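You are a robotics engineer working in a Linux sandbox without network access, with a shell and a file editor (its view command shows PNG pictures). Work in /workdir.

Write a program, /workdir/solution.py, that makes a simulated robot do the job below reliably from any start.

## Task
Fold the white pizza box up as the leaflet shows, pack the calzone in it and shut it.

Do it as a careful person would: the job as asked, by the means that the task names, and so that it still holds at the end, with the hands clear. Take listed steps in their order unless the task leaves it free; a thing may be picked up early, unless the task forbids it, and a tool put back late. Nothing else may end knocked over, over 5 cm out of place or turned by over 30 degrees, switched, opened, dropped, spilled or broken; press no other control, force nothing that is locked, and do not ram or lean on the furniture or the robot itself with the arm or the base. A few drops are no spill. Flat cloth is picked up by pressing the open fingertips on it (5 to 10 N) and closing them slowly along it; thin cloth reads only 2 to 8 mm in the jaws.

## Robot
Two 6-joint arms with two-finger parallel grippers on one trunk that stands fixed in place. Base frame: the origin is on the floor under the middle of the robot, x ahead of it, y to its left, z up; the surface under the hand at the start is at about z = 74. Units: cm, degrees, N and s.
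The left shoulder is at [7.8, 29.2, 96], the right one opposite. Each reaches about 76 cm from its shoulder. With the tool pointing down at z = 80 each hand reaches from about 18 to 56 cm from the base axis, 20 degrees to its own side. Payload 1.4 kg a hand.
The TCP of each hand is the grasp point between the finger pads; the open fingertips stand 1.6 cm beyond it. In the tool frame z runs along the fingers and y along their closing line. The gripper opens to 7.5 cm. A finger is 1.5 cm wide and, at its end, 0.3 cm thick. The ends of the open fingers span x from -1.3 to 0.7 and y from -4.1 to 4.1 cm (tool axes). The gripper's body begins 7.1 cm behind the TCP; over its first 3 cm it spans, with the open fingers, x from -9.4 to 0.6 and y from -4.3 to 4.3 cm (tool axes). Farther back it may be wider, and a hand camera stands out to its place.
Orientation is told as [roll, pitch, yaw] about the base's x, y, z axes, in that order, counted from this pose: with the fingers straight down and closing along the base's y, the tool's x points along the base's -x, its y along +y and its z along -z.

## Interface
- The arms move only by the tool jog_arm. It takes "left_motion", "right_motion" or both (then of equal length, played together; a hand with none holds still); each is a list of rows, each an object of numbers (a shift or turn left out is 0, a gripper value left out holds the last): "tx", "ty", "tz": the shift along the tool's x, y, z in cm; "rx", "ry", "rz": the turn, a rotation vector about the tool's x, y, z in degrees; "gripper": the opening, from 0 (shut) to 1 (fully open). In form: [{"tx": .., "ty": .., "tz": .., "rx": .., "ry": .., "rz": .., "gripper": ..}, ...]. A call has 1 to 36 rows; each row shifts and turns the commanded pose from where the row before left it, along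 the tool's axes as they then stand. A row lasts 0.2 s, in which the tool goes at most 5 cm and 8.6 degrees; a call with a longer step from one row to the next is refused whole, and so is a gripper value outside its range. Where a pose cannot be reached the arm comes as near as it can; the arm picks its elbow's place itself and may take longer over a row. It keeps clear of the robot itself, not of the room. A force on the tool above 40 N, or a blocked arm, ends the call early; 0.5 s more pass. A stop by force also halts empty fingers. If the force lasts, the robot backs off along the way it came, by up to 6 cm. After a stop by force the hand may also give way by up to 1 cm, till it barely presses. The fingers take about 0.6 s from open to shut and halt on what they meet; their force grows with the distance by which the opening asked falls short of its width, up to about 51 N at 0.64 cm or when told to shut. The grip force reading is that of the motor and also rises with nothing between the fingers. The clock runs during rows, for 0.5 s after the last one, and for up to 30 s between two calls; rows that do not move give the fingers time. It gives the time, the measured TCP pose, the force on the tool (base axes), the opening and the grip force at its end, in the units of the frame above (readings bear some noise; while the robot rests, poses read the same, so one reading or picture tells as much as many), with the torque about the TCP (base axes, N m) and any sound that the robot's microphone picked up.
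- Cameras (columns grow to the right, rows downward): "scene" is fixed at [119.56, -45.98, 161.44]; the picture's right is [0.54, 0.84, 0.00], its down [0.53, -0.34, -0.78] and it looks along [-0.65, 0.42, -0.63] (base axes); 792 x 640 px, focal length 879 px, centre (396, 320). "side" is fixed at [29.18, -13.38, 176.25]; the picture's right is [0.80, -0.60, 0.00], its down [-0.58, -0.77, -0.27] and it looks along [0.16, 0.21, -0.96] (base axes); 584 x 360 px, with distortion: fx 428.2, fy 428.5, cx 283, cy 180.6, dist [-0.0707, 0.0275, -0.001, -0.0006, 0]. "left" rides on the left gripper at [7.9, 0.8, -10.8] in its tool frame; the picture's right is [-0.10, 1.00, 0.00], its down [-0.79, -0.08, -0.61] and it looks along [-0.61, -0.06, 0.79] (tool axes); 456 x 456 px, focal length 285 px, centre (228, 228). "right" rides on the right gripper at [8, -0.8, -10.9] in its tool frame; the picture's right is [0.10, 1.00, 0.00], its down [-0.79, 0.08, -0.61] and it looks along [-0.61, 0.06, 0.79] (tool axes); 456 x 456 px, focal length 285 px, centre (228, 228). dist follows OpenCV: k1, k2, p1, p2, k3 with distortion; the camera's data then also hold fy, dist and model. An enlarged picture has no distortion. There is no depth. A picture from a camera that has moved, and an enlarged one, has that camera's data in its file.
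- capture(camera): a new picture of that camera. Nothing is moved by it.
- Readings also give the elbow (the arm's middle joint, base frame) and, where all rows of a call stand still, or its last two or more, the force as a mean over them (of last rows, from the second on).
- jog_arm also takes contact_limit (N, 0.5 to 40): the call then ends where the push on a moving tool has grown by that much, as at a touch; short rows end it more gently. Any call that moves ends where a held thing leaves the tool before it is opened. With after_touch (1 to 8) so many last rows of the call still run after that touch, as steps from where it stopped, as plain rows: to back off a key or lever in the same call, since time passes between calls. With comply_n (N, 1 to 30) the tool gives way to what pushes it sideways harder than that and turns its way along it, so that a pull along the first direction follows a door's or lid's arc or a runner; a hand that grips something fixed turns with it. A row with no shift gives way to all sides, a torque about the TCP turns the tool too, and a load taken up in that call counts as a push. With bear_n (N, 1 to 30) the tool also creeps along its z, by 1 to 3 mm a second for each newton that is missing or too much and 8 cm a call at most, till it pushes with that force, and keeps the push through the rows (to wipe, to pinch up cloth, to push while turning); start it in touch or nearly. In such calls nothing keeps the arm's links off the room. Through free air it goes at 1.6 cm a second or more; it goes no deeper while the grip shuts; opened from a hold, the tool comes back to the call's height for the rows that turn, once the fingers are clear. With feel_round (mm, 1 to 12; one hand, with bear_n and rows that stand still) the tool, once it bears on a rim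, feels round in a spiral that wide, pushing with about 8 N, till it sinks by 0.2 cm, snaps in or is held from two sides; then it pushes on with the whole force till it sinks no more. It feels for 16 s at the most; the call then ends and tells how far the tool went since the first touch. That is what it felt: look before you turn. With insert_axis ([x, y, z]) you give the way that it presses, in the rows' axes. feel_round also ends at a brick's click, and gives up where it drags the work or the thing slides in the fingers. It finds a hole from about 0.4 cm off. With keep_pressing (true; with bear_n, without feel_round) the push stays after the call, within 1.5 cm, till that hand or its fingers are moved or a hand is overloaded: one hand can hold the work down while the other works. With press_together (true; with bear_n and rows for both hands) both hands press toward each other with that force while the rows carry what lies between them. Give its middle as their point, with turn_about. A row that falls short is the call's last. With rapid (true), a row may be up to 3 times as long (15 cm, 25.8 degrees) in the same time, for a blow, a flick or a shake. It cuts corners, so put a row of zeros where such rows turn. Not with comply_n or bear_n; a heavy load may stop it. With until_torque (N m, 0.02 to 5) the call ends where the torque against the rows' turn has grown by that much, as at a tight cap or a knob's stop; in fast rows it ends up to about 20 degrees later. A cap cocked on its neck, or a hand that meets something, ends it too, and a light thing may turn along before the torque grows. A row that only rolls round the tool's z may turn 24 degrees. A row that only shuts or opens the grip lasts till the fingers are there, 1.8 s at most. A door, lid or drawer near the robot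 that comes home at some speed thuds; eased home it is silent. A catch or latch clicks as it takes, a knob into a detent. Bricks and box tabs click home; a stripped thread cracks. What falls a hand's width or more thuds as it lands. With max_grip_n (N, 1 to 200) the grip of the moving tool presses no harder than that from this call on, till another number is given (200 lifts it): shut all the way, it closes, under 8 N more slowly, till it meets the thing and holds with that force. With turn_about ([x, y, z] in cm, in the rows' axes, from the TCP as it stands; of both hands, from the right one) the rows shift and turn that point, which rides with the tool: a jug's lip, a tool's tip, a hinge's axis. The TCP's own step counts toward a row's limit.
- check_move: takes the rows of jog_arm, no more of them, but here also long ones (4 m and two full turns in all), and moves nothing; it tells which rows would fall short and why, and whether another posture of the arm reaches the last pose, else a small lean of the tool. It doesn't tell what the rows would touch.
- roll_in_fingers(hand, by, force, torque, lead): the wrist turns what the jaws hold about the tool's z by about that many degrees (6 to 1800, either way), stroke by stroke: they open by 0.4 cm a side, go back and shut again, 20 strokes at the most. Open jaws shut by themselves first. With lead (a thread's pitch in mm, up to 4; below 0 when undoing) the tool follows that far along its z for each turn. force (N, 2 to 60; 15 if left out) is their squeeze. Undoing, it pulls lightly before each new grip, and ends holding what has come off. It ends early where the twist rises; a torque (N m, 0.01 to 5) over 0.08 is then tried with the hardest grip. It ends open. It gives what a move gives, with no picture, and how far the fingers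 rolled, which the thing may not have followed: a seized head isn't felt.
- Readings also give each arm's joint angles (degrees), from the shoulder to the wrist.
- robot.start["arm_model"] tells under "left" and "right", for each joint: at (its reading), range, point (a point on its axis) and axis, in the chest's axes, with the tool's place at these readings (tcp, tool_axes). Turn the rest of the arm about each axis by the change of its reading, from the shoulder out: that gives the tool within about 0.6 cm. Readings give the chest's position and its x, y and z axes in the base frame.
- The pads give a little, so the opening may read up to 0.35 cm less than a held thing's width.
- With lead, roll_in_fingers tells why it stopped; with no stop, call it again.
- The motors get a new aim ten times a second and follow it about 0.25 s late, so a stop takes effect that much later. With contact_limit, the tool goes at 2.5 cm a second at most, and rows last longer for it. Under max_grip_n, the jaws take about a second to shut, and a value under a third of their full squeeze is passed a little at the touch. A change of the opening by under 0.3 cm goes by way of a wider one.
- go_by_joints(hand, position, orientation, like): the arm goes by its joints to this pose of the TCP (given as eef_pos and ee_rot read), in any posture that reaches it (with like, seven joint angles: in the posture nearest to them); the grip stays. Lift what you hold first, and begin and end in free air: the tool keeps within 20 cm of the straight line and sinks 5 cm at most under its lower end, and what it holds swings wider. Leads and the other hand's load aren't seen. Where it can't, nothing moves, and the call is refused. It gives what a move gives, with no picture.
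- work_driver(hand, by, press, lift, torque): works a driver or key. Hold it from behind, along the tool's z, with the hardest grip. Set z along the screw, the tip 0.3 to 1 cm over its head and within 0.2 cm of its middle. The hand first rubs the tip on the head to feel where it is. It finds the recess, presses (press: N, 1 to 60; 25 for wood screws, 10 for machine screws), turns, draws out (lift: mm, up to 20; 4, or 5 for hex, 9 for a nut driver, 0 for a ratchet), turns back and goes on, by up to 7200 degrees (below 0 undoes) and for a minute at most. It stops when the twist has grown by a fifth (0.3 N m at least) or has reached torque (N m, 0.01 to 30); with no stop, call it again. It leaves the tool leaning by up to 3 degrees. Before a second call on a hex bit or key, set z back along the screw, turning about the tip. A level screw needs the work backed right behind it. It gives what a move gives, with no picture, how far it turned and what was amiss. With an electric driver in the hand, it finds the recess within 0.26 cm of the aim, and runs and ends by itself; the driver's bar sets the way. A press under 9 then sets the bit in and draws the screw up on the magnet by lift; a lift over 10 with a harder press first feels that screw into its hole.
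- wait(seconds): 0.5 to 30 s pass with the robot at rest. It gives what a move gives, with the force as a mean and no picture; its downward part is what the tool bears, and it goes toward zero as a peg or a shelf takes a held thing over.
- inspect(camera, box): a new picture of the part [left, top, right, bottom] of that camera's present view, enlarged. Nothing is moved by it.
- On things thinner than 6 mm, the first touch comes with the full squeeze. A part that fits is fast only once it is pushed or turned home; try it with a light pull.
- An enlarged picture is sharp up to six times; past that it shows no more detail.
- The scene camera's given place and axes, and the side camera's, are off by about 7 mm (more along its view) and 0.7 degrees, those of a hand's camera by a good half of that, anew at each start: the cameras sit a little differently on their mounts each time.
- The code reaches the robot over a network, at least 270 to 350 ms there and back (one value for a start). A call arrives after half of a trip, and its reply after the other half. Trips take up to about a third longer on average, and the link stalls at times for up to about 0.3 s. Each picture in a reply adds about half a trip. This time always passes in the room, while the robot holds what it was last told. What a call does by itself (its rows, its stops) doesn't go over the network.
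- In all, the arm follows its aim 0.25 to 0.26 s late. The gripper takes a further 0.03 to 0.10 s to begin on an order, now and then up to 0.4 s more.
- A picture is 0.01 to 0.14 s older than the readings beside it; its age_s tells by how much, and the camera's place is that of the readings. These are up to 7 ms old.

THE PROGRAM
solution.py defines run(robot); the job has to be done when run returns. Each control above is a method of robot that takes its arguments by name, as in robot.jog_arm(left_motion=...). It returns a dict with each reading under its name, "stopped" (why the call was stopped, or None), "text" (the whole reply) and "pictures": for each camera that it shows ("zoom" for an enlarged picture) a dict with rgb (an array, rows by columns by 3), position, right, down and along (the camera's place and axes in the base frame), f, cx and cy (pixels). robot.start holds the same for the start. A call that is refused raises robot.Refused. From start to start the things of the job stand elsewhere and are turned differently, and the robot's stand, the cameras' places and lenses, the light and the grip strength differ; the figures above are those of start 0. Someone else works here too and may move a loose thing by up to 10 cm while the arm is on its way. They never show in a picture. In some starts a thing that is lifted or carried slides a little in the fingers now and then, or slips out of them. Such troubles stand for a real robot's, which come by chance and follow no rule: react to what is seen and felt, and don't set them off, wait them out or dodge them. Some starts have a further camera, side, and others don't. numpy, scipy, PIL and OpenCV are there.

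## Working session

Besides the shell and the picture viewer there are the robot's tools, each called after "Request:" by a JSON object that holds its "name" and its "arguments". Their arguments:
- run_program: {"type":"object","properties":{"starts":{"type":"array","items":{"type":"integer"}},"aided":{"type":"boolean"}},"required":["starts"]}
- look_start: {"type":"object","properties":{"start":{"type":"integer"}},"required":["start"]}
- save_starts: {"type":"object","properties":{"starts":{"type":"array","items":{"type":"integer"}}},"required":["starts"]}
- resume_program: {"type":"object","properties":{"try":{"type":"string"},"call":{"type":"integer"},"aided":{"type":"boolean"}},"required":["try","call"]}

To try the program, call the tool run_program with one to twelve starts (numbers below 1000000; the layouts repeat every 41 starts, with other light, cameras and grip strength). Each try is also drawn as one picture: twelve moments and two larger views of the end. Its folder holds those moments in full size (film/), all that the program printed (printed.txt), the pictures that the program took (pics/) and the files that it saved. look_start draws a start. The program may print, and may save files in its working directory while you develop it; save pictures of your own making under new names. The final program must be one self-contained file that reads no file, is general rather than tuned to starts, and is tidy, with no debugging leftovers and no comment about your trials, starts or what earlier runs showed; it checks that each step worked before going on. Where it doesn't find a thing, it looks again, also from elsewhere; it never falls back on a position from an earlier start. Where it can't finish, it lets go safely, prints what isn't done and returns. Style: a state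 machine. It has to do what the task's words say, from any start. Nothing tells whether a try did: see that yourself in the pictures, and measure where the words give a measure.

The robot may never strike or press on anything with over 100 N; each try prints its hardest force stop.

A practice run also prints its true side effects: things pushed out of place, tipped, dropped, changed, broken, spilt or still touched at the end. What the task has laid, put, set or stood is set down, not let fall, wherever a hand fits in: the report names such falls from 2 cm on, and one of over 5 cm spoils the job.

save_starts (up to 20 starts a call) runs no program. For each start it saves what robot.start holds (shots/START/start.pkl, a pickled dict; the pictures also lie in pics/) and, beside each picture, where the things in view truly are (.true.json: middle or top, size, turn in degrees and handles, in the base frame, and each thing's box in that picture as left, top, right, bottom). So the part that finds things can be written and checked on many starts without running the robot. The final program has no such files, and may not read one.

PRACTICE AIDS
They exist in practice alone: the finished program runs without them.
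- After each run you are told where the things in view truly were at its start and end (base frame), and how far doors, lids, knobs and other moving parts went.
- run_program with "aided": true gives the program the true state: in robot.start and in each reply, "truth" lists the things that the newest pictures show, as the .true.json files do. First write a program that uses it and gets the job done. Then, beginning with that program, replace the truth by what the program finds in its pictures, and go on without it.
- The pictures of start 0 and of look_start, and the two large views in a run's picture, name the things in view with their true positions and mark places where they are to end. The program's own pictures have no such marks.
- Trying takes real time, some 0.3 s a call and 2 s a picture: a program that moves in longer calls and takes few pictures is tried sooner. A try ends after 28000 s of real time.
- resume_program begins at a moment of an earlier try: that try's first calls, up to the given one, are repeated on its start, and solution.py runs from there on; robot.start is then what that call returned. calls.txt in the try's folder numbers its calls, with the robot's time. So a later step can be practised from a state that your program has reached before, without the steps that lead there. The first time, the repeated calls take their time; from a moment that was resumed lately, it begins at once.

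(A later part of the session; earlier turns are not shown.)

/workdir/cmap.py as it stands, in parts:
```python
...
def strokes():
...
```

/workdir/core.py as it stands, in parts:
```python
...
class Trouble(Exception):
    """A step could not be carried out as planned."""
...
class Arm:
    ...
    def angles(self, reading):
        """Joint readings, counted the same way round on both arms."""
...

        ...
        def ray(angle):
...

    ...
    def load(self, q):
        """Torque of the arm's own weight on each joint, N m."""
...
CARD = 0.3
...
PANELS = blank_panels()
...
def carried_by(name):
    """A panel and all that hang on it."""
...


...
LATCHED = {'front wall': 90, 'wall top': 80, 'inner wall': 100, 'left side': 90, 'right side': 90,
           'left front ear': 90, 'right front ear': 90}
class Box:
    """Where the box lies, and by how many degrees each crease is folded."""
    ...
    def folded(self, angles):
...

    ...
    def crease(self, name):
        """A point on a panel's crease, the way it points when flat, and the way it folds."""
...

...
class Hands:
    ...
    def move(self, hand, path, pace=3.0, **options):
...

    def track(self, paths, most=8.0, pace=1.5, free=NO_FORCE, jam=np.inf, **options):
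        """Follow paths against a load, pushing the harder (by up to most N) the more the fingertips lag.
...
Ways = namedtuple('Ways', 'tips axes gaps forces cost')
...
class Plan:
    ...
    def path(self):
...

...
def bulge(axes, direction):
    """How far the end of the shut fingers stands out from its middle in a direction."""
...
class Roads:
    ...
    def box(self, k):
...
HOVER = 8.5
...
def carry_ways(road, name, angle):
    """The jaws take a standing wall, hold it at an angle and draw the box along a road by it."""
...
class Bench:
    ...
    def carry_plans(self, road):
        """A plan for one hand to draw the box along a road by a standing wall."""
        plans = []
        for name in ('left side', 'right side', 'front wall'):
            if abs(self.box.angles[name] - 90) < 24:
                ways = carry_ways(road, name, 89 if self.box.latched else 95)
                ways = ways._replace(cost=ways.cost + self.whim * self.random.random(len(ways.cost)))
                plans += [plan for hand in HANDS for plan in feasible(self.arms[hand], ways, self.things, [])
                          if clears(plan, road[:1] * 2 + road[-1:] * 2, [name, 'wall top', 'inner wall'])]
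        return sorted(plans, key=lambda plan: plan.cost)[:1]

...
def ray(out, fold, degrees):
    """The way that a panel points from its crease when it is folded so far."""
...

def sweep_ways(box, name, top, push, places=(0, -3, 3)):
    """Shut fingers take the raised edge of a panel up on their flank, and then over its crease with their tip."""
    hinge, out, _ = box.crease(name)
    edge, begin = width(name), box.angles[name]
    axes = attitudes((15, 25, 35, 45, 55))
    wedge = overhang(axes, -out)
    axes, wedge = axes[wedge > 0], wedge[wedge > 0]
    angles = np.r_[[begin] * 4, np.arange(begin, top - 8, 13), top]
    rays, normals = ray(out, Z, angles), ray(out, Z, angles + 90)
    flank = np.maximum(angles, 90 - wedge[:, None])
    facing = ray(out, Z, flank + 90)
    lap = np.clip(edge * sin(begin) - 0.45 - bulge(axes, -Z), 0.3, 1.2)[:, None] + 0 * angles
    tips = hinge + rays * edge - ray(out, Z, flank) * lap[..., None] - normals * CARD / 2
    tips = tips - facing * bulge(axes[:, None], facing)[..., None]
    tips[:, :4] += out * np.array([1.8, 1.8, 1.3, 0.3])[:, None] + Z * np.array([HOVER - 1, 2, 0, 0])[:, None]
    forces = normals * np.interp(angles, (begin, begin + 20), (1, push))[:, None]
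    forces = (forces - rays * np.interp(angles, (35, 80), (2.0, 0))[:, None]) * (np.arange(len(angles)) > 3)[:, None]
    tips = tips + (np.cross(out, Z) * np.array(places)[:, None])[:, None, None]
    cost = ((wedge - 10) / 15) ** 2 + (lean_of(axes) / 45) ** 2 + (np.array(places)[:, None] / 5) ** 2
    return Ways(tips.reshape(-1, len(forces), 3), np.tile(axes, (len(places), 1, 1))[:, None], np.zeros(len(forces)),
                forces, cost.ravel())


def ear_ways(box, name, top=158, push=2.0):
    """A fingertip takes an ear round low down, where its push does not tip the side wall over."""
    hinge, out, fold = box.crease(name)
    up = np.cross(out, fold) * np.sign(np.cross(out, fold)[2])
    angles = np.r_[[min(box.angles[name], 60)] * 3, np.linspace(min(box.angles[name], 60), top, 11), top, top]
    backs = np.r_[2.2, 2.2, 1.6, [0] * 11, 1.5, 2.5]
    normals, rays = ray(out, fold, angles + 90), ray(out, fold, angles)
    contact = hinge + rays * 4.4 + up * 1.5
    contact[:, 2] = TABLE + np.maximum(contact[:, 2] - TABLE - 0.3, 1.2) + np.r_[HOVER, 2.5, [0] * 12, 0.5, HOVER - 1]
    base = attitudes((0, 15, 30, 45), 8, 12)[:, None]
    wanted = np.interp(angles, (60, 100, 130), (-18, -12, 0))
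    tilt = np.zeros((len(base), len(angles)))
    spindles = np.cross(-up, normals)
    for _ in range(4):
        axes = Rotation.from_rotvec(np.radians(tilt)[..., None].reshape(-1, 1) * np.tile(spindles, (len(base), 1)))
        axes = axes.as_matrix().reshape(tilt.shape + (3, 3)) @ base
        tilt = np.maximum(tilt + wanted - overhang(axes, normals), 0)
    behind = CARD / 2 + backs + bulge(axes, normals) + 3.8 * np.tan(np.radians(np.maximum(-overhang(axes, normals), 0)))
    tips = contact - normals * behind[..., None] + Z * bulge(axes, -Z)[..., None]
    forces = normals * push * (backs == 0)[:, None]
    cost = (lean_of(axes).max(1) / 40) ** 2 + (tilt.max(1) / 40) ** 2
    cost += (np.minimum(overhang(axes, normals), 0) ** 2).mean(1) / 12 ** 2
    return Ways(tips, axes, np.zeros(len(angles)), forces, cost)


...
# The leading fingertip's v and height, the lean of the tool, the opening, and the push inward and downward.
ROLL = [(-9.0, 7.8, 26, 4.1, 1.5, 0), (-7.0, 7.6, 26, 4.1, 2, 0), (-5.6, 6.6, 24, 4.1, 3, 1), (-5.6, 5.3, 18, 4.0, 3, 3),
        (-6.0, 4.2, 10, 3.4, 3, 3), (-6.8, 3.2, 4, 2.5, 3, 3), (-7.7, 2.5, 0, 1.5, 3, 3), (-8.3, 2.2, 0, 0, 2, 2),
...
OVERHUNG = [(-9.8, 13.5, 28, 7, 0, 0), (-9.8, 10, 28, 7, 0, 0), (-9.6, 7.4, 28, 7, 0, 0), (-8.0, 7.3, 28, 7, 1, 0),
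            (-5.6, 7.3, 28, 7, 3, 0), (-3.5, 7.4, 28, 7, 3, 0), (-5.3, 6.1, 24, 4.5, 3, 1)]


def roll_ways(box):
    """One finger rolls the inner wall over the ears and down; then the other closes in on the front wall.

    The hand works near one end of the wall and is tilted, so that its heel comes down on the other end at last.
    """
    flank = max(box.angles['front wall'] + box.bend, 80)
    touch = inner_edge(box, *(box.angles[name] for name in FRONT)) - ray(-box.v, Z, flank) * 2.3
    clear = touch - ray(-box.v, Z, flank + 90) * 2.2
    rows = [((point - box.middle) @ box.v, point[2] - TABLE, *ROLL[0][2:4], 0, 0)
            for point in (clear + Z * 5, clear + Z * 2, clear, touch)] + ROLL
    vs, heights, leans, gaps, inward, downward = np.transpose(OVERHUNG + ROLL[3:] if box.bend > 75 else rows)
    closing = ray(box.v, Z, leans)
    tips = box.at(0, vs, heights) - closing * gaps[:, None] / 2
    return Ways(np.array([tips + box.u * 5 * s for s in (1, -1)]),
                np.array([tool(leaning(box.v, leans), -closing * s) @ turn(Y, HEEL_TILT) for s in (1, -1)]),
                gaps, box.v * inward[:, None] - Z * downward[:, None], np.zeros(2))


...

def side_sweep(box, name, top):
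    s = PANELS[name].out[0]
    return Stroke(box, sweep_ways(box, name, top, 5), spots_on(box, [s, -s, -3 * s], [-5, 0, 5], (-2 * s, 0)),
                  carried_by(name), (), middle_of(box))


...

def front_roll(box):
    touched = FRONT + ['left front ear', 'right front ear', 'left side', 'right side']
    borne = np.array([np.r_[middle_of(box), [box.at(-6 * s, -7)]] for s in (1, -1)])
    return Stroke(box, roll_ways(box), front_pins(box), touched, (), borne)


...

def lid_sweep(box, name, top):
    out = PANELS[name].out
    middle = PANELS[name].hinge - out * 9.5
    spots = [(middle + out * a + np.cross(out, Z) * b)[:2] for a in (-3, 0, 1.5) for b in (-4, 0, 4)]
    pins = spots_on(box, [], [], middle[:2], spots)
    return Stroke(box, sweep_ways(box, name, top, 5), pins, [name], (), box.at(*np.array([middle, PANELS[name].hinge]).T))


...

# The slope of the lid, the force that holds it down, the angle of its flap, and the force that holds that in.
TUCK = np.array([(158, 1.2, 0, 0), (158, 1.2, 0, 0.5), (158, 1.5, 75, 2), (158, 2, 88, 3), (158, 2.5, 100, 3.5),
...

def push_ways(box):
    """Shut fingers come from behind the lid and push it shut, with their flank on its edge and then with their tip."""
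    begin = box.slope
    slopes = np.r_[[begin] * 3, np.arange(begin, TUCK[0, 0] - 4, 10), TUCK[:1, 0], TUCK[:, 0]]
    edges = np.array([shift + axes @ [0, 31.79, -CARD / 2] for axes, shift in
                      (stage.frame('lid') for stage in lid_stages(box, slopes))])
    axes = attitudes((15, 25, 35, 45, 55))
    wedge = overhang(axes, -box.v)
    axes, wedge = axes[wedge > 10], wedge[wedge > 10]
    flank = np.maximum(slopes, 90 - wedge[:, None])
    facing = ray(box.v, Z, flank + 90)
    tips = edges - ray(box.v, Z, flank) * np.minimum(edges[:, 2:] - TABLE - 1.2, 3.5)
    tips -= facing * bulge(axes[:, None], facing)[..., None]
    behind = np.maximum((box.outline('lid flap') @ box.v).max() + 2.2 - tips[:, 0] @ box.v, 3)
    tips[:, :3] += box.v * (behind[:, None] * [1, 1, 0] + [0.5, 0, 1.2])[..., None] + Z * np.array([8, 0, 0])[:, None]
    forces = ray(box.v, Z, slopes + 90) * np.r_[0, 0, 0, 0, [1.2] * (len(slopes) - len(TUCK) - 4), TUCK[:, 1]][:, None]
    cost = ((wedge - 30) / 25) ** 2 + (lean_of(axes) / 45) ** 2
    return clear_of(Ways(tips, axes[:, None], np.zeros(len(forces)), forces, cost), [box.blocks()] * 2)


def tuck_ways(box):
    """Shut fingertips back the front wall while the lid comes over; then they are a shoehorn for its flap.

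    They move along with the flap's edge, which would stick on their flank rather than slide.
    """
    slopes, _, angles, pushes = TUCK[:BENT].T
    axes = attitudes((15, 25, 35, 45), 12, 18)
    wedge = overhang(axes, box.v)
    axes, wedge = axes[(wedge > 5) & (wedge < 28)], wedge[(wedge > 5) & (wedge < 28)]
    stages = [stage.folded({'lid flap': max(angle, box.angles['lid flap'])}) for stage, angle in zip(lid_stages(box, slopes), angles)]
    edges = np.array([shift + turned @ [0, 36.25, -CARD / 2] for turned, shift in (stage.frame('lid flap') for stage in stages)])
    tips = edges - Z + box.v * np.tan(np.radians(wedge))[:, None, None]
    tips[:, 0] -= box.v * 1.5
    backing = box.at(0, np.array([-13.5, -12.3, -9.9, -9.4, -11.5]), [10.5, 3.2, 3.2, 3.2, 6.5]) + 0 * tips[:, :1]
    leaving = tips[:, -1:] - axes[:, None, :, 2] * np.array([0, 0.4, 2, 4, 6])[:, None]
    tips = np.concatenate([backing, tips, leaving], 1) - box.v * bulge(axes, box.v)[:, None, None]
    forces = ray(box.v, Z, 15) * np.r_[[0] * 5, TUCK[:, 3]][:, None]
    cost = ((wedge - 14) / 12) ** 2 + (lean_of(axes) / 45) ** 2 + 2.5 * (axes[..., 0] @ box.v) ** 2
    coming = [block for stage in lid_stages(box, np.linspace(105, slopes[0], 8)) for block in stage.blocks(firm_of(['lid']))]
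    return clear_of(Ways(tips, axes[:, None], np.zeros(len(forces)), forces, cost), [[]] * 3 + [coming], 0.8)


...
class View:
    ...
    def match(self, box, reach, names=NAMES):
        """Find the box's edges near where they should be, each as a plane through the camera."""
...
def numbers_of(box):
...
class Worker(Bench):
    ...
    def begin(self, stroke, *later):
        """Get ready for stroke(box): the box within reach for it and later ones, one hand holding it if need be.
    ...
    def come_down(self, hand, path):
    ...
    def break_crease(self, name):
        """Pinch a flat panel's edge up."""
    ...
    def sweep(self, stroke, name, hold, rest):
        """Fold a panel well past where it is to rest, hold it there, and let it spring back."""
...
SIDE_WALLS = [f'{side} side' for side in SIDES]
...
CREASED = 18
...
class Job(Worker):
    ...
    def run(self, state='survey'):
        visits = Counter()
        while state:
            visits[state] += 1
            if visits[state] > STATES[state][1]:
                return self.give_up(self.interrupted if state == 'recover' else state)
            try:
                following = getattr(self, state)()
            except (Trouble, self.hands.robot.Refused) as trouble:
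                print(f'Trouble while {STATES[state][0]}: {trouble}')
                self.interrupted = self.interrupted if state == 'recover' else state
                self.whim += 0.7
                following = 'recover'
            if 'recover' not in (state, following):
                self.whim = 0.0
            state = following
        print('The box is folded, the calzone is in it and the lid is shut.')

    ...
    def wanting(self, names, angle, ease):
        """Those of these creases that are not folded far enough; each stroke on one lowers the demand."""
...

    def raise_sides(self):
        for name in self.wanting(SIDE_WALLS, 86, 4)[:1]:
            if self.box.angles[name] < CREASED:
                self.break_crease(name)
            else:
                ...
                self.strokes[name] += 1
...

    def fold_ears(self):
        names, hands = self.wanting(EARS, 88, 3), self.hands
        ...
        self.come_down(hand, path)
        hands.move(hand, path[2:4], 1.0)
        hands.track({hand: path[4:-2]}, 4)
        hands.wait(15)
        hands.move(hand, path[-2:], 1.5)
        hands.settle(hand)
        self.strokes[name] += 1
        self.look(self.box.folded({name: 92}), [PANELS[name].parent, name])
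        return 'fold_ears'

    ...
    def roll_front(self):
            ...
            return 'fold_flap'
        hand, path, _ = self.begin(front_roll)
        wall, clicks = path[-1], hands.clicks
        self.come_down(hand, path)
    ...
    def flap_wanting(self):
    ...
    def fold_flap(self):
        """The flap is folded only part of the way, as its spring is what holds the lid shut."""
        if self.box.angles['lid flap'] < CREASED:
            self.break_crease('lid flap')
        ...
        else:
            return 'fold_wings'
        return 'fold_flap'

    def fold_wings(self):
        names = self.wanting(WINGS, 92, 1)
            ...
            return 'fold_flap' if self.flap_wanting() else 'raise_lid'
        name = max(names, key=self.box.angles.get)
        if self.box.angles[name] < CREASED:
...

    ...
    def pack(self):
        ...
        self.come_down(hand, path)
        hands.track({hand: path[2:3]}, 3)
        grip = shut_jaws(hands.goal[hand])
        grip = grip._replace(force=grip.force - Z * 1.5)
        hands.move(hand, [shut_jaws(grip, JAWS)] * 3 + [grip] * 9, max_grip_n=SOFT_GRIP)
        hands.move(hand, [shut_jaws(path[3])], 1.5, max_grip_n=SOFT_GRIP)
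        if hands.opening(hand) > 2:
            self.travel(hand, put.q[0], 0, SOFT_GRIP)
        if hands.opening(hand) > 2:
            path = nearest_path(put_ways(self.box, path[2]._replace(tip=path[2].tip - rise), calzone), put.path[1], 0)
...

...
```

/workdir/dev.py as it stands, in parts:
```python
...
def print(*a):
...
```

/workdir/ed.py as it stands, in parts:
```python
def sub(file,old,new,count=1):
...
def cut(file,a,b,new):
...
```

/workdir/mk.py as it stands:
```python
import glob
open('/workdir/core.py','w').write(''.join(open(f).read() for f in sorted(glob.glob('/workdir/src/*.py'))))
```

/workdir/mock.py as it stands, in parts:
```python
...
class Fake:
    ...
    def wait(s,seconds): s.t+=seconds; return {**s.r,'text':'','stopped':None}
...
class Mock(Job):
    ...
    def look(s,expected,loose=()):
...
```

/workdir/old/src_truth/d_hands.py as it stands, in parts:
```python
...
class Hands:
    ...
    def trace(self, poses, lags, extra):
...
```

```bash
cd /workdir; python3 - <<'E'
import re,glob,numpy as np
for f in sorted(glob.glob('runs/093_start*/trace.txt')):
    runs=[];cur={}
    for l in open(f,errors='ignore'):
        m=re.match(r'(\d+) (\w+) (\w) goal\(([^)]*)\) lag\(([^)]*)\) rot\([^)]*\) f\(([^)]*)\)',l)
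        if not m: continue
        z=float(m[4].split()[2])
        if m[2]=='fold_ears' and z<3: cur[m[4]]=np.linalg.norm([float(x) for x in m[5].split()])
        elif cur:
            if len(cur)>5: runs.append(max(list(cur.values())[1:]))
            cur={}
    print(f[14:17],np.round(runs,1))
E
grep -n "def best_pair" -A22 src/e_plan.py; grep -n "def feasible" -A32 src/e_plan.py | tail -30; cat ed.py; cat batch.py
```

```text
213 [0.5 3.1 3.1 2.8 2.2 6.2 4.7 4.3 6.1 5.9 8.9]
214 [4.  4.1 3.7 3.3 3.4 0.6 0.5 1.6 0.5]
220 [0.4 7.1 0.5 0.6 0.5]
223 [0.5 0.5 0.6 1.4]
225 [0.5 1.4 0.5 0.5]
226 [2.2 4.1 3.8 4.5 4.3 4.  3.8 3.  5.4 5.3 4.2 0.6]
229 [0.4 0.4 0.5 0.5]
230 [0.5 0.5 0.5 0.4]
231 [2.8 2.6 0.5 6.1 6.  5.5 4.4 0.6 1.5 0.8]
232 [0.5 3.4 1.7 0.5 0.5]
233 [5.6 5.9 4.8 0.6 2.6 4.2 4.3 2.8 0.7]
234 [0.5 2.1 6.5 6.7 7.1 8.6 5.2 4.6]
115:def best_pair(these, those, moments, extra=0.0):
116-    """The best two plans, one from each list, that keep the arms apart; the second's moments match the first's."""
117-    best = (np.inf, None, None)
118-    if not these or not those:
119-        return best
120-    a, b = (np.array([plan.balls[:, None, BULKY] for plan in plans]) for plans in (these, those))
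121-    costs = np.add.outer([plan.cost for plan in these], [plan.cost for plan in those]) + extra
122-    rough = np.min([arm_gap(a[:, None, k], b[:, moments[k]], RADII[BULKY])
123-                    for k in np.linspace(0, len(moments) - 1, 5).round().astype(int)], 0)
124-    least = costs + crowding(rough)
125-    for i, j in zip(*np.unravel_index(np.argsort(least, None)[:150], least.shape)):
126-        if least[i, j] + 0.3 >= best[0]:
127-            break
128-        cost = costs[i, j] + crowding(arm_gap(these[i].shells, those[j].shells[moments]).min())
129-        if cost < best[0]:
130-            best = (cost, these[i], those[j])
131-    return best
132-
133-
134-def route(arm, begin, end, gap, things, card, other, margin):
135-    """Joint angles that lead from one posture to another with this much room to spare, or None."""
136-    def legs(a, b):
137-        return a[..., None, :] + (b - a)[..., None, :] * np.linspace(0, 1, 14)[:, None]
96-    room = np.where(np.abs(np.diff(q, axis=1)).max((1, 2), initial=0) < 60, room.min(1), -1)
97-    cost = ways.cost + 0.02 * np.maximum(14 - room, 0) ** 2
98-    good = np.flatnonzero((room > 3) & np.isfinite(cost))
99-    good = good[np.argsort(cost[good])][:max(400, most)]
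100-    balls = arm.balls(q[good], ways.gaps)
101-    clear = clearance(balls, things, card, swept).min(1, initial=9)
102-    told = arm.balls(arm.told(q[good][clear > 0], ways.forces), ways.gaps)
103-    clear[clear > 0] = np.minimum(clear[clear > 0], trunk_gap(told).min(1, initial=9) - 0.5)
104-    hardest = np.linalg.norm(ways.forces, axis=-1).argmax()
105-    strain = np.abs(arm.strain(q[good, hardest], ways.forces[hardest])).max(-1)
106-    cost = cost[good] + 0.4 * np.maximum(1.5 - clear, 0) ** 2 + 0.4 * np.maximum(strain - MOST_STRAIN + 2, 0) ** 2
107-    return [Plan(cost[k], arm, ways, q[good[k]], balls[k]) for k in np.argsort(cost) if clear[k] > 0][:most]
108-
109-
110-def crowding(gaps):
111-    """The cost of two arms coming this near."""
112-    return np.where(gaps > ARM_ROOM, 0.25 * np.maximum(4.5 - gaps, 0) ** 2, np.inf)
113-
114-
115-def best_pair(these, those, moments, extra=0.0):
116-    """The best two plans, one from each list, that keep the arms apart; the second's moments match the first's."""
117-    best = (np.inf, None, None)
118-    if not these or not those:
119-        return best
120-    a, b = (np.array([plan.balls[:, None, BULKY] for plan in plans]) for plans in (these, those))
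121-    costs = np.add.outer([plan.cost for plan in these], [plan.cost for plan in those]) + extra
122-    rough = np.min([arm_gap(a[:, None, k], b[:, moments[k]], RADII[BULKY])
123-                    for k in np.linspace(0, len(moments) - 1, 5).round().astype(int)], 0)
124-    least = costs + crowding(rough)
125-    for i, j in zip(*np.unravel_index(np.argsort(least, None)[:150], least.shape)):
def sub(file,old,new,count=1):
    file=file if '/' in file else 'src/'+file.replace('.py','')+'.py'
    s=open(file).read(); assert old in s,(file,old[:60]); open(file,'w').write(s.replace(old,new,count))
def cut(file,a,b,new):
    file=file if '/' in file else 'src/'+file.replace('.py','')+'.py'
    s=open(file).read(); i=s.index(a); j=s.index(b,i) if b else len(s); open(file,'w').write(s[:i]+new+s[j:])
import sys; sys.path.insert(0,'/workdir')
from dev import *
def run(robot):
    d=Dev(robot); d.LIMIT=2700; d.TROUBLES=5; d.SHARE=.7; traced(d,['roll_front','shut_lid','pack','break_crease']); d.go()
```

```bash
cd /workdir; python3 - <<'E'
from ed import *
sub('g_folds','''    """A fingertip takes an ear round low down, where its push does not tip the side wall over."""
    hinge, out, fold = box.crease(name)
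''','''    """A fingertip leans the side wall out, so that the ear will not dig in, and takes the ear round low down."""
    side = PANELS[name].parent
    hinge, out, fold = box.folded({side: min(box.angles[side], 79)}).crease(name)
''')
sub('g_folds','''    return Ways(tips, axes, np.zeros(len(angles)), forces, cost)
''','''    foot, outward, _ = box.crease(side)
    spread = foot + out * 5.5 + np.r_[Z * np.array([[HOVER], [3.7]]) - outward * 2.6, [ray(outward, Z, 68) * 4, Z * HOVER - outward]]
    spread = spread - outward * (bulge(axes[:, -1:], outward)[..., None] + CARD / 2) * np.array([0, 0, 1, 1])[:, None]
    return Ways(np.concatenate([spread, tips], 1), np.concatenate([axes[:, [-1] * 4], axes], 1), np.zeros(len(angles) + 4),
                np.r_[outward * np.array([0, 0, 1.5, 0])[:, None], forces], cost)
''')
sub('k_job','''        hands.move(hand, path[2:4], 1.0)
        hands.track({hand: path[4:-2]}, 4)
        hands.wait(15)
''','''        hands.track({hand: path[2:3]}, 3)
        hands.move(hand, path[3:5])
        self.come_down(hand, path[4:])
        hands.move(hand, path[6:8], 1.0)
        if np.linalg.norm(hands.track({hand: path[8:-2]}, 4, jam=2)) > 2:
            raise Trouble('an ear has jammed')
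        hands.wait(15)
''')
sub('k_job',"self.look(self.box.folded({name: 92}), [PANELS[name].parent, name])","self.look(self.box.folded({PANELS[name].parent: 78, name: 92}), [PANELS[name].parent, name])")
# roll
sub('g_folds',"(-5.6, 6.6, 24, 4.1, 3, 1), (-5.6, 5.3","(-6.0, 6.3, 26, 4.5, 3, 3), (-5.6, 5.3")
sub('g_folds',"(-5.3, 6.1, 24, 4.5, 3, 1)]","(-5.6, 6.1, 26, 4.9, 3, 2)]")
sub('g_folds',"def roll_ways(box):","def roll_ways(box, wider):")
sub('g_folds',"    closing = ray(box.v, Z, leans)\n","    closing, gaps = ray(box.v, Z, leans), gaps + wider * ((downward > 0) & (gaps > 0))\n")
sub('g_folds',"def front_roll(box):","def front_roll(box, wider=0.0):")
sub('g_folds',"roll_ways(box), front_pins","roll_ways(box, wider), front_pins")
sub('k_job',"""        hand, path, _ = self.begin(front_roll)
""","""        hand, path, _ = self.begin(partial(front_roll, wider=self.strokes['roll'] % 3 * 0.4))
        self.strokes['roll'] += 1
""")
# sweeps
sub('g_folds',"def sweep_ways(box, name, top, push, places=(0, -3, 3)):","def sweep_ways(box, name, top, most_lap, push=5, places=(0, -3, 3)):")
sub('g_folds',"0.3, 1.2)[:, None] + 0 * angles","0.3, most_lap)[:, None] + 0 * angles")
sub('g_folds',"def side_sweep(box, name, top):","def side_sweep(box, name, top, lap):")
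sub('g_folds',"sweep_ways(box, name, top, 5), spots_on","sweep_ways(box, name, top, lap), spots_on")
sub('g_folds',"def lid_sweep(box, name, top):","def lid_sweep(box, name, top, lap):")
sub('g_folds',"sweep_ways(box, name, top, 5), pins","sweep_ways(box, name, top, lap), pins")
cut('k_job',"    def raise_sides(self):","    def fold_ears",'''    def fold(self, name, stroke, top, hold, rest):
        """One more pinch or sweep on a panel. Where the finger has slipped off before, it goes in deeper."""
        angle, tries = self.box.angles[name], min(self.strokes[name], 2)
        if angle < CREASED + 4.5 * tries:
            self.break_crease(name)
        else:
            lap = 1.2 + 0.4 * tries * (angle < rest - 20)
            self.sweep(partial(stroke, name=name, top=top + 3 * tries, lap=lap), name, hold, rest)
            self.strokes[name] += angle < rest - 20 and self.strokes[name] >= 2 and 0 or 1

    def raise_sides(self):
        for name in self.wanting(SIDE_WALLS, 86, 4)[:1]:
            self.fold(name, side_sweep, 162, 25, 89)
            return 'raise_sides'
        return 'fold_ears'

''')
sub('k_job',"            self.strokes[name] += angle < rest - 20 and self.strokes[name] >= 2 and 0 or 1\n","            self.strokes[name if self.box.angles[name] > rest - 20 else ('slip', name)] += 1\n")
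sub('k_job',"""        angle, tries = self.box.angles[name], min(self.strokes[name], 2)
        if angle < CREASED + 4.5 * tries:
            self.break_crease(name)
        else:
            lap = 1.2 + 0.4 * tries * (angle < rest - 20)
            self.sweep(partial(stroke, name=name, top=top + 3 * tries, lap=lap), name, hold, rest)
""","""        slips = min(self.strokes['slip', name], 2)
        if self.box.angles[name] < CREASED + 4.5 * slips:
            self.break_crease(name)
        else:
            self.sweep(partial(stroke, name=name, top=top + 3 * min(self.strokes[name], 3), lap=1.2 + 0.45 * slips), name, hold, rest)
""")
cut('k_job',"        if self.box.angles['lid flap'] < CREASED:","    def fold_wings",'''        if not self.flap_wanting():
            return 'fold_wings'
        self.fold('lid flap', lid_sweep, 115, 3, 62)
        return 'fold_flap'

''')
cut('k_job',"        name = max(names, key=self.box.angles.get)","        return 'fold_wings'\n\n    def raise_lid","        self.fold(max(names, key=self.box.angles.get), lid_sweep, 165, 25, 94)\n")
sub('g_folds',"    angles = np.r_[[begin] * 4, np.arange(begin, top - 8, 13), top]","    angles = np.r_[[begin] * 4, np.arange(begin, top - 8, 13), min(top, 171)]")
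# whim
sub('k_job',"""            try:
                following = getattr(self, state)()
""","""            before = self.box
            try:
                following = getattr(self, state)()
""")
sub('k_job',"""            if 'recover' not in (state, following):
                self.whim = 0.0
""","""            if 'recover' not in (state, following):
                in_vain = state == following and np.abs(numbers_of(self.box) - numbers_of(before))[3:].max() < 5
                self.whim = self.whim + 0.7 if in_vain else 0.0
""")
# carries keep a side that still has an ear to fold as it leans
sub('f_work',"""                ways = carry_ways(road, name, 89 if self.box.latched else 95)""","""                eared = all(self.box.angles[ear] > 60 for ear in carried_by(name)[1:])
                ways = carry_ways(road, name, 89 if self.box.latched else 95 if eared else 84)""")
# tuck
cut('g_folds',"# The slope of the lid, the force that holds it down","def push_ways",'''# The slope of the lid, the force that holds it down, the angle of its flap, the force that holds that in, and
# how far the fingertip reaches down past the flap's edge.
TUCK = np.array([(155, 1.2, 0, 0, 1.7), (155, 1.2, 0, 0.5, 1.7), (155, 1.5, 75, 2, 1.7), (155, 2, 88, 3, 1.7),
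                 (155, 2.5, 100, 3.5, 1.7), (155, 3, 111, 4, 1.7), (158, 3, 110, 4, 1.4), (161, 3, 110, 4, 1.2),
                 (164, 3, 109, 4, 1), (167, 5, 0, 4, 0), (171, 6, 0, 3, 0), (174, 6, 0, 0, 0), (178, 6, 0, 0, 0),
                 (180, 6, 0, 0, 0)])
BENT, TUCKED = 9, 11


''')
sub('g_folds',"slopes, _, angles, pushes = TUCK[:BENT].T","slopes, _, angles, pushes, laps = TUCK[:BENT].T")
sub('g_folds',"tips = edges - Z + box.v * np.tan(np.radians(wedge))[:, None, None]","tips = edges + (box.v * np.tan(np.radians(wedge))[:, None, None] - Z) * laps[:, None]")
E
python3 mk.py; grep -n "sweep\|front_roll\|fold_ears\|ear" mock.py | head -20; python3 - <<'E'
from dev import *
b=Box((32,0),0,{**LATCHED,'back wall':14,'lid':-2,'lid flap':59,'left lid wing':93,'right lid wing':93})
w=tuck_ways(b); k=w.cost.argmin(); builtins.print((w.tips[k]-b.middle).round(1).tolist(), len(w.cost))
b=Box((32,0),0,{'left side':94,'right side':94,'right back ear':-44})
w=ear_ways(b,'right back ear'); k=w.cost.argmin(); builtins.print((w.tips[k]-b.middle).round(1).tolist(), w.forces[:6].round(1).tolist())
E
```

```text
21:            if k.get('max_grip_n')==4: text='heard: click, click'
38:    def aim(s,plan,ways): return nearest_path(ways(s.box),plan.path[1],0)
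[[0.0, -13.9, 10.5], [0.0, -12.7, 3.2], [0.0, -10.3, 3.2], [0.0, -9.8, 3.2], [0.0, -11.9, 6.5], [0.0, -11.5, 8.7], [0.0, -10.0, 8.7], [0.0, -9.2, 7.8], [0.0, -8.4, 7.2], [0.0, -7.6, 6.8], [0.0, -6.7, 6.6], [0.0, -7.0, 6.1], [0.0, -7.2, 5.4], [0.0, -7.4, 4.8], [0.0, -7.4, 4.8], [0.0, -7.6, 5.1], [0.0, -8.6, 6.4], [0.0, -9.7, 8.1], [0.0, -10.8, 9.7]] 34
[[6.0, 5.5, 8.7], [6.0, 5.5, 3.9], [9.4, 5.5, 3.9], [6.9, 5.5, 8.7], [14.7, 9.2, 9.3], [14.7, 9.2, 3.3], [14.3, 9.7, 0.9], [13.2, 10.8, 1.1], [11.8, 12.4, 1.2], [10.5, 13.1, 1.2], [8.9, 13.4, 1.5], [7.2, 13.0, 1.8], [5.8, 12.0, 2.1], [5.0, 11.0, 2.3], [4.5, 9.8, 2.4], [4.6, 7.8, 2.4], [5.6, 5.9, 2.1], [6.8, 4.9, 1.8], [5.4, 5.5, 2.6], [4.5, 5.9, 9.8]] [[0.0, 0.0, 0.0], [0.0, 0.0, 0.0], [1.5, 0.0, 0.0], [0.0, 0.0, 0.0], [-0.0, 0.0, 0.0], [-0.0, 0.0, 0.0]]
```

```bash
cd /workdir; cat mock.py; time python3 mock.py 8 9 2>&1 | cut -c1-900
```

```text
"""Planning-only run of the whole job on the saved layouts."""
from off import *
import sys, builtins, types
LAY=pickle.load(open('layouts.pkl','rb'))
class Fake:
    class Refused(Exception): pass
    def __init__(s,n):
        s.start=start(n); s.r={k:v for k,v in s.start.items() if k.endswith(('angles','width'))}; s.arms={h:Arm(s.start,h) for h in HANDS}; s.t=0; s.calls=0; s.hold=False
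    def wait(s,seconds): s.t+=seconds; return {**s.r,'text':'','stopped':None}
    def jog_arm(s,**k):
        text=''
        for h,a in s.arms.items():
            rows=k.get(h+'_motion')
            if not rows: continue
            tip,R=a.pose(a.angles(s.r[h+'_joint angles'])); p=tcp(tip,R)
            for r in rows:
                assert np.linalg.norm([r['tx'],r['ty'],r['tz']])<=5 and np.linalg.norm([r['rx'],r['ry'],r['rz']])<=8.6
                p=p+R@[r['tx'],r['ty'],r['tz']]; R=R@from_vector([r['rx'],r['ry'],r['rz']])
            q,room=a.solve(p+TIP*R[:,2],R); full=np.zeros(7); full[JOINTS]=MIDDLE+a.signs*(q-MIDDLE)
            s.r[h+'_joint angles']=full; s.r[h+'_grip_width']=max(rows[-1]['gripper']*JAWS,5*(k.get('max_grip_n')==5)); n=len(rows)
            if k.get('max_grip_n')==4: text='heard: click, click'
            if k.get('max_grip_n') in (25,200) and rows[-1]['gripper']==0 and s.hold: s.r[h+'_grip_width']=1.0
            s.hold=k.get('max_grip_n')==25 or (s.hold and k.get('max_grip_n')==200 and rows[-1]['gripper']==0)
            if k.get('max_grip_n')==25: s.r[h+'_grip_width']=max(s.r[h+'_grip_width'],1.0)
        s.t+=n*.2+.9; s.calls+=1
        return {**s.r,'text':text,'stopped':None}
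class Mock(Job):
    def __init__(s,n):
        super().__init__(Fake(n)); lf,bd,ed,bx,cz=LAY[n]; s.log=[]
        s.leaflet=lf; s.board=np.r_[cz[:2],cz[2]]; s.edge=(ed[0],10.5 if n==19 else ed[1]+1); s.box=Box(bx,bx[2]); s.cz=Lie(np.r_[cz[:2],TABLE+BOARD],cz[2]); s.t0=time.process_time()
        s.eyes.take=lambda *a:types.SimpleNamespace(position=np.zeros(3)); core.board_rise=lambda *a:0
        for h in HANDS: s.travel(h,mirrored(LOOKOUTS[0],h),0)
    def look(s,expected,loose=()):
        s.unpin(); s.box=expected
        if loose: s.log.append(''.join(w[0] for w in loose[0].split())+f':{s.cost:.0f}')
    def choose(s,k):
        r=super().choose(k); s.cost=r[0]; return r
    def aim(s,plan,ways): return nearest_path(ways(s.box),plan.path[1],0)
    def better_place(s,rate):
        t=time.process_time(); r=super().better_place(rate); t=time.process_time()-t
        if r: d=numbers_of(r)[:3]; s.log.append(f"[{d[0]:.0f},{d[1]:.0f},{d[2]:.0f} {t:.0f}s]")
        elif t>2: s.log.append(f'[stay {t:.0f}s]')
        return r
    def carry(s,p): s.log.append('C'+p[0].hand[0]); super().carry(p)
    def slide(s,p): s.log.append('S'); super().slide(p)
    def locate_calzone(s): return s.cz
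    def see_calzone(s,*a):
        c=s.cz; s.cz=Lie(s.box.at(0,0,CARD),0); return c
    def recover(s):
        s.fails=getattr(s,'fails',0)+1
        if s.fails>2: raise KeyboardInterrupt
        return super().recover()
if __name__=='__main__':
  for n in map(int,sys.argv[1:]):
    m=Mock(n); core.print=lambda x:m.log.append('<'+x.replace('Trouble while ','')+'>')
    try: m.run('crease_front')
    except KeyboardInterrupt: pass
    print(n,f'cpu {time.process_time()-m.t0:.0f} sim {m.hands.robot.t:.0f} calls {m.hands.robot.calls}',' '.join(m.log).replace('The box is folded, the calzone is in it and the lid is shut.','DONE'),flush=True)
8 cpu 21 sim 992 calls 410 iw:0 [38,8,36 0s] S ls:0 ls:1 rs:0 rs:1 ls:1 rs:2 [34,-10,-8 2s] Cl rs:2 [34,-10,-32 2s] Cr ls:1 ls:0 rs:0 [40,-10,-20 0s] Cr fw:1 lf:0 [34,-10,-8 1s] Cr lf:1 llw:2 [40,-16,-8 2s] Cr llw:2 [40,-16,16 0s] Cr rlw:0 rlw:1 bw:0 bw:3 bw:3 <DONE>
9 cpu 45 sim 1192 calls 481 [51,24,3 0s] S iw:1 [51,22,47 1s] S ls:1 ls:2 [49,16,59 0s] Cl rs:1 rs:3 [45,12,23 3s] Cl rs:2 ls:1 ls:4 [45,16,-33 2s] Cl rs:2 ls:0 rs:0 fw:1 [45,16,-9 0s] Cl lf:1 [39,-10,-21 4s] Cl lf:1 [41,14,-21 1s] Cl llw:3 [41,2,-21 6s] Cl llw:2 [45,2,27 1s] Cl rlw:2 [55,8,47 2s] Cl rlw:3 bw:3 [43,2,7 7s] Cl bw:3 bw:3 <DONE>
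real	1m6.373s
user	1m1.982s
sys	0m4.209s
```

```bash
cd /workdir; (python3 mock.py 3 14 > m1.txt 2>&1 &); python3 mock.py 10 2>&1 | cut -c1-900; sleep 100; cut -c1-1100 m1.txt; sed -n 1,70p src/e_plan.py; sed -n '160,244p' src/e_plan.py; cat top.py
```

```text
10 cpu 6 sim 275 calls 100 iw:4 ls:2 ls:1 rs:0 rs:2 [35,24,54 1s] Cl ls:8 <folding the ears in: there is no place for the box where the arms reach it> ls:inf <folding the ears in: there is no place for the box where the arms reach it> ls:inf <folding the ears in: there is no place for the box where the arms reach it>
3 cpu 20 sim 667 calls 286 iw:2 [26,14,66 1s] S ls:8 ls:1 rs:1 rs:1 ls:2 rs:13 [48,4,86 1s] Cr Cr ls:3 rs:3 ls:1 rs:0 [30,6,18 2s] Cl fw:1 [32,-8,6 1s] Cr lf:0 lf:1 <folding the wings of the lid: there is no place for the box where the arms reach it> lf:inf <folding the wings of the lid: there is no place for the box where the arms reach it> lf:inf <folding the wings of the lid: there is no place for the box where the arms reach it>
14 cpu 77 sim 898 calls 363 iw:1 [45,1,57 0s] S ls:1 ls:1 rs:1 rs:1 rs:2 ls:4 ls:5 [33,13,57 4s] Cr rs:3 ls:0 rs:0 [29,7,1 6s] Cl fw:1 lf:0 lf:5 [29,7,-23 1s] Cl llw:1 [35,-7,-27 5s] Cr llw:2 [37,-7,17 1s] Cr rlw:0 rlw:2 bw:0 <packing the calzone: there is no place for the box where the arms reach it> bw:0 <packing the calzone: there is no place for the box where the arms reach it> bw:0 <packing the calzone: there is no place for the box where the arms reach it>


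# ---------------------------------------------------------------- planning

BEAM = Block(np.array([2.3, 0, 82.0]), np.eye(3), np.array([14.3, 43, 3.0]))
MAST = Block(np.array([-1.0, 0, 110.0]), np.eye(3), np.array([5, 5, 25.0]))
COLUMN = 8.5
ARM_ROOM = 1.5
ON_HAND = FINGER_BALLS + len(PALM)
# Ways to do one stroke: tips[way, moment], axes[way, moment], gaps[moment], forces[moment] and cost[way].
Ways = namedtuple('Ways', 'tips axes gaps forces cost')
ASIDE = np.r_[level(np.arange(0, 360, 45)), [Z]]
BULKY = FINGER_BALLS + np.array([4, 5, 8, 9, 10, 11, 13])


class Plan:
    """One of the ways, as one arm would take it."""

    def __init__(self, cost, arm, ways, q, balls):
        self.cost, self.arm, self.hand, self.ways, self.q, self.balls = cost, arm, arm.name, ways, q, balls

    @cached_property
    def path(self):
        return [Pose(*pose) for pose in zip(*self.arm.pose(self.q), self.ways.gaps, self.ways.forces)]

    @cached_property
    def shells(self):
        return self.arm.shells(self.q, self.ways.gaps, self.ways.forces)


def block_gap(points, blocks):
    """The distance of each point from the nearest block."""
    gap = np.full(points.shape[:-1], 99.0)
    for block in blocks:
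        beyond = np.abs((points - block.middle) @ block.axes) - block.half
        gap = np.minimum(gap, np.linalg.norm(np.maximum(beyond, 0), axis=-1) + np.minimum(beyond.max(-1), 0))
    return gap


def trunk_gap(balls):
    return (block_gap(balls, [BEAM, MAST]) - RADII - 1.0)[..., :-2].min(-1)


def clearance(balls, things, card, swept=()):
    """By how much an arm has more room than it needs: from the robot, the table, other things and the card.

    The fingers alone may come near the swept card.
    """
    room = np.minimum(block_gap(balls, card), block_gap(balls, things) - 1.0) - RADII
    room = np.minimum(room, trunk_gap(balls)[..., None])
    body = np.minimum(block_gap(balls, swept), balls[..., 2] - TABLE) - RADII - 0.4
    own = np.linalg.norm(balls[..., :ON_HAND, None, :] - balls[..., None, -7:, :], axis=-1) - RADII[:ON_HAND, None]
    return np.minimum(np.minimum(room.min(-1), body[..., FINGER_BALLS:].min(-1)), own.min((-1, -2)) - 5.5)


def clear_of(ways, cards, spare=0.3):
    """Those of the ways on which the hand stays clear of the card, which is given as blocks for each moment."""
    axes = np.broadcast_to(ways.axes, ways.tips.shape + (3,))
    balls = hand_balls(ways.tips, axes, ways.gaps)
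    room = np.min([(block_gap(balls[:, k], card) - RADII[:ON_HAND]).min(-1) for k, card in enumerate(cards)], 0)
    good = room > spare
    return ways._replace(tips=ways.tips[good], axes=axes[good], cost=(ways.cost + np.maximum(1.3 - room, 0) ** 2)[good])


def leaning(toward, degrees):
    """The fingers' direction when their tips lean from straight down toward a level direction."""
    degrees = np.asarray(degrees, float)[..., None]
    return -Z * cos(degrees) + toward * sin(degrees)


    for spread in (12, 25, 45):
        stops = begin + (end - begin) * random.uniform(-0.1, 1.1, (160, 1)) + random.normal(0, spread, (160, 6))
        stops = np.clip(stops - [0, spread / 2, 0, 0, 0, 0], *(arm.limits + [8, -8]).T)
        stops[:, 2] = np.maximum(stops[:, 2], 25)
        near, inside = arm.solve(places[:, None] + (ASIDE + Z) * spread / 4, attitude[:, None])
        stops = np.r_[stops, near[inside > 4]]
        stops = stops[room(stops) > 3]
        stops = stops[np.argsort(np.linalg.norm(stops - begin, axis=1) + np.linalg.norm(stops - end, axis=1))][:100]
        out, home = free(begin, stops), free(stops, end)
        if (out & home).any():
            return [stops[out & home][0], end]
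        for first in stops[out][:10]:
            onward = stops[home][:12][free(first, stops[home][:12])]
            if len(onward):
                return [first, onward[0], end]
    return None


def leaflet_blocks(place):
    """The leaflet's leaning sheet and the prop behind it."""
    axes, foot = turn(Z, place[2]), np.r_[place[:2], TABLE]
    return [Block(foot + axes @ [0, -2.5, 13.2], axes @ turn(X, -27), np.array([21, 0.4, 14.9])),
            Block(foot + axes @ [0, 4.8, 8], axes, np.array([21, 4.9, 8]))]


def board_blocks(place):
    """The serving board, and the calzone however it lies on it."""
    axes, foot = turn(Z, place[2]), np.r_[place[:2], TABLE]
    return [Block(foot, axes, np.array([10, 6, 1.2])), Block(foot, axes, np.array([6, 5, 4.2]))]


def floor_gap(points, block):
    """The distance of points from a block's footprint."""
    return block_gap(points, [block._replace(half=block.half * [1, 1, 0] + Z * 99)])


class Roads:
    """The places (x, y, yaw) that the box can be slid to, the effort that each takes, and the ways there.

    The room at a place is what the box has beyond a comfortable margin; it may fall short of that by TIGHT.
    """
    STEP = np.array([2, 2, 4])
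    EFFORT = np.array([0.1, 0.1, 0.04])
    TIGHT = 2.4

    def __init__(self, box, leaflet, board, on_table):
        start, self.angles = numbers_of(box)[:3], box.angles
        first = np.r_[(start[:2] - (18, -30)) // 2, 0].astype(int)
        places = start + (np.moveaxis(np.indices((26, 37, 90)), 0, -1) - first) * self.STEP
        floor = np.moveaxis(np.mgrid[-30:120, -80:90, TABLE:TABLE + 1], 0, -1)[:, :, 0]
        stand = Block(np.r_[leaflet[:2], TABLE], turn(Z, leaflet[2]), np.array([21, 9.5, 0]))
        plank, calzone = (floor_gap(floor, block) for block in board_blocks(board))
        middling = np.min([floor_gap(floor, stand) - 2, calzone - 2, 2 * (np.hypot(*floor.T[:2]).T - COLUMN - 2)], 0)
        rooms = np.float32([np.minimum(middling, plank - 1.6), middling,
                            np.minimum(middling, 2 * (floor_gap(floor, BEAM) - 1.5))])
        rim = (box.rim() - box.middle) @ inverse(turn(Z, places[0, 0, :, 2] - box.yaw))
        x, y = (np.int16(np.round(np.float32(places[..., k, None] - floor[0, 0, k]) + np.float32(rim[..., k]))) for k in (0, 1))
        middles = places * [1, 1, 0]
        room = np.min([rooms[np.digitize(rim[..., 2], (1.7, 3.5)), x, y].min(-1), on_table(middles) - 5,
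                       on_table(middles + level(places[..., 2] + 90) * 7) - 7], 0)
        free = room > min(room[tuple(first)] - 0.2, -self.TIGHT)
        self.places, self.room = places[free], room[free]
        numbers = np.where(free, np.cumsum(free).reshape(free.shape) - 1, -1)
        padded, links = np.pad(numbers, ((1, 1), (1, 1), (0, 0)), constant_values=-1), []
        for step in itertools.product((-1, 0, 1), repeat=3):
            ends = np.roll(padded, step, (0, 1, 2))[1:-1, 1:-1][free]
            effort = np.linalg.norm(step * self.STEP * self.EFFORT) * (1 + np.maximum(0.5 - self.room, 0) ** 2)
            links.append(np.c_[effort, ends, numbers[free]][ends >= 0])
        effort, *ends = np.concatenate(links).T
        graph = coo_matrix((effort, np.int32(ends)), shape=[free.sum()] * 2)
        self.efforts, self.before = dijkstra(graph, indices=numbers[tuple(first)], return_predecessors=True)

    def box(self, k):
        return Box(self.places[k], wrap(self.places[k, 2]), self.angles)

    def apart(self, box):
        """How far each place is from that of a box, as the effort of a straight move."""
        return np.linalg.norm(wrap(self.places - numbers_of(box)[:3]) * self.EFFORT, axis=1)

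    def to(self, goal):
        """The box at each stop on the way to the place nearest to a goal."""
        k, road = np.argmin(self.apart(goal) + 99 * np.isinf(self.efforts)), []
        while k >= 0:
            road, k = [self.box(k)] + road, self.before[k]
        return road
from mock import *
def draw(b,boxes,title='',S=4):
    im=np.full((110*S,130*S,3),255,np.uint8)
    px=lambda p:np.int32(np.round(np.stack([(70-p[...,1])*S,(95-p[...,0])*S],-1)))
    def blk(k,c):
        pts=np.array([k.middle+k.axes@(k.half*s) for s in itertools.product((-1,1),repeat=3)]); cv2.polylines(im,[cv2.convexHull(px(pts))],True,c,1)
    for k in b.things: blk(k,(0,0,200))
    blk(BEAM,(150,150,150)); cv2.circle(im,tuple(map(int,px(np.zeros(3)))),int(COLUMN*S),(0,0,0),1)
    n=b.edge[0]; t=np.cross(Z,n); cv2.polylines(im,[px(np.array([n*b.edge[1]+t*150,n*b.edge[1]-t*150]))],False,(0,130,0),1)
    for y in(30,-30): cv2.circle(im,tuple(map(int,px(np.array([6,y,0])))),3,(0,0,0),-1); cv2.circle(im,tuple(map(int,px(np.array([6,y,0])))),49*S,(220,220,220),1)
    for box,c in zip(boxes,[(200,0,0),(0,150,200),(200,0,200),(0,180,0)]):
        for name in NAMES: cv2.polylines(im,[px(box.outline(name))],True,c,1)
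    cv2.putText(im,title,(5,15),0,.5,(0,0,0),1); return im
if __name__=='__main__':
    ims=[]
    for n in map(int,sys.argv[1:]):
        m=Mock(n); ims.append(draw(m,[m.box],str(n)))
    while len(ims)%3: ims.append(ims[0]*0)
    cv2.imwrite('v/top.png',np.vstack([np.hstack(ims[k:k+3]) for k in range(0,len(ims),3)]))
```

```bash
cd /workdir; python3 top.py 3 10 14 0 20 27; python3 -c "
import pickle;L=pickle.load(open('layouts.pkl','rb'))
for n in (3,10,14): print(n,L[n])"
```

```text
3 (array([ 45.1  ,  38.45 , -61.175]), array([ 53.8  , -13.5  ,  -9.375]), (array([0.71575368, 0.69835283, 0.        ]), np.float64(11.069307391228456)), array([31.5, 11.8, 38. ]), array([ 53.4, -13.2, 169. ]))
10 (array([ 47.8  ,  41.6  , -44.218]), array([46.15 , -1.35 , 54.375]), (array([0.70805643, 0.70615586, 0.        ]), np.float64(14.456241507768691)), array([26.8, 20.2, 74. ]), array([  47.1,   -1.3, -128. ]))
14 (array([ 61.3  ,  36.65 , -57.782]), array([ 70.9  , -17.1  ,  91.875]), (array([0.70574793, 0.70846302, 0.        ]), np.float64(13.866609292789665)), array([39.2,  1.1, 45. ]), array([ 70.5, -17. ,  92. ]))
```

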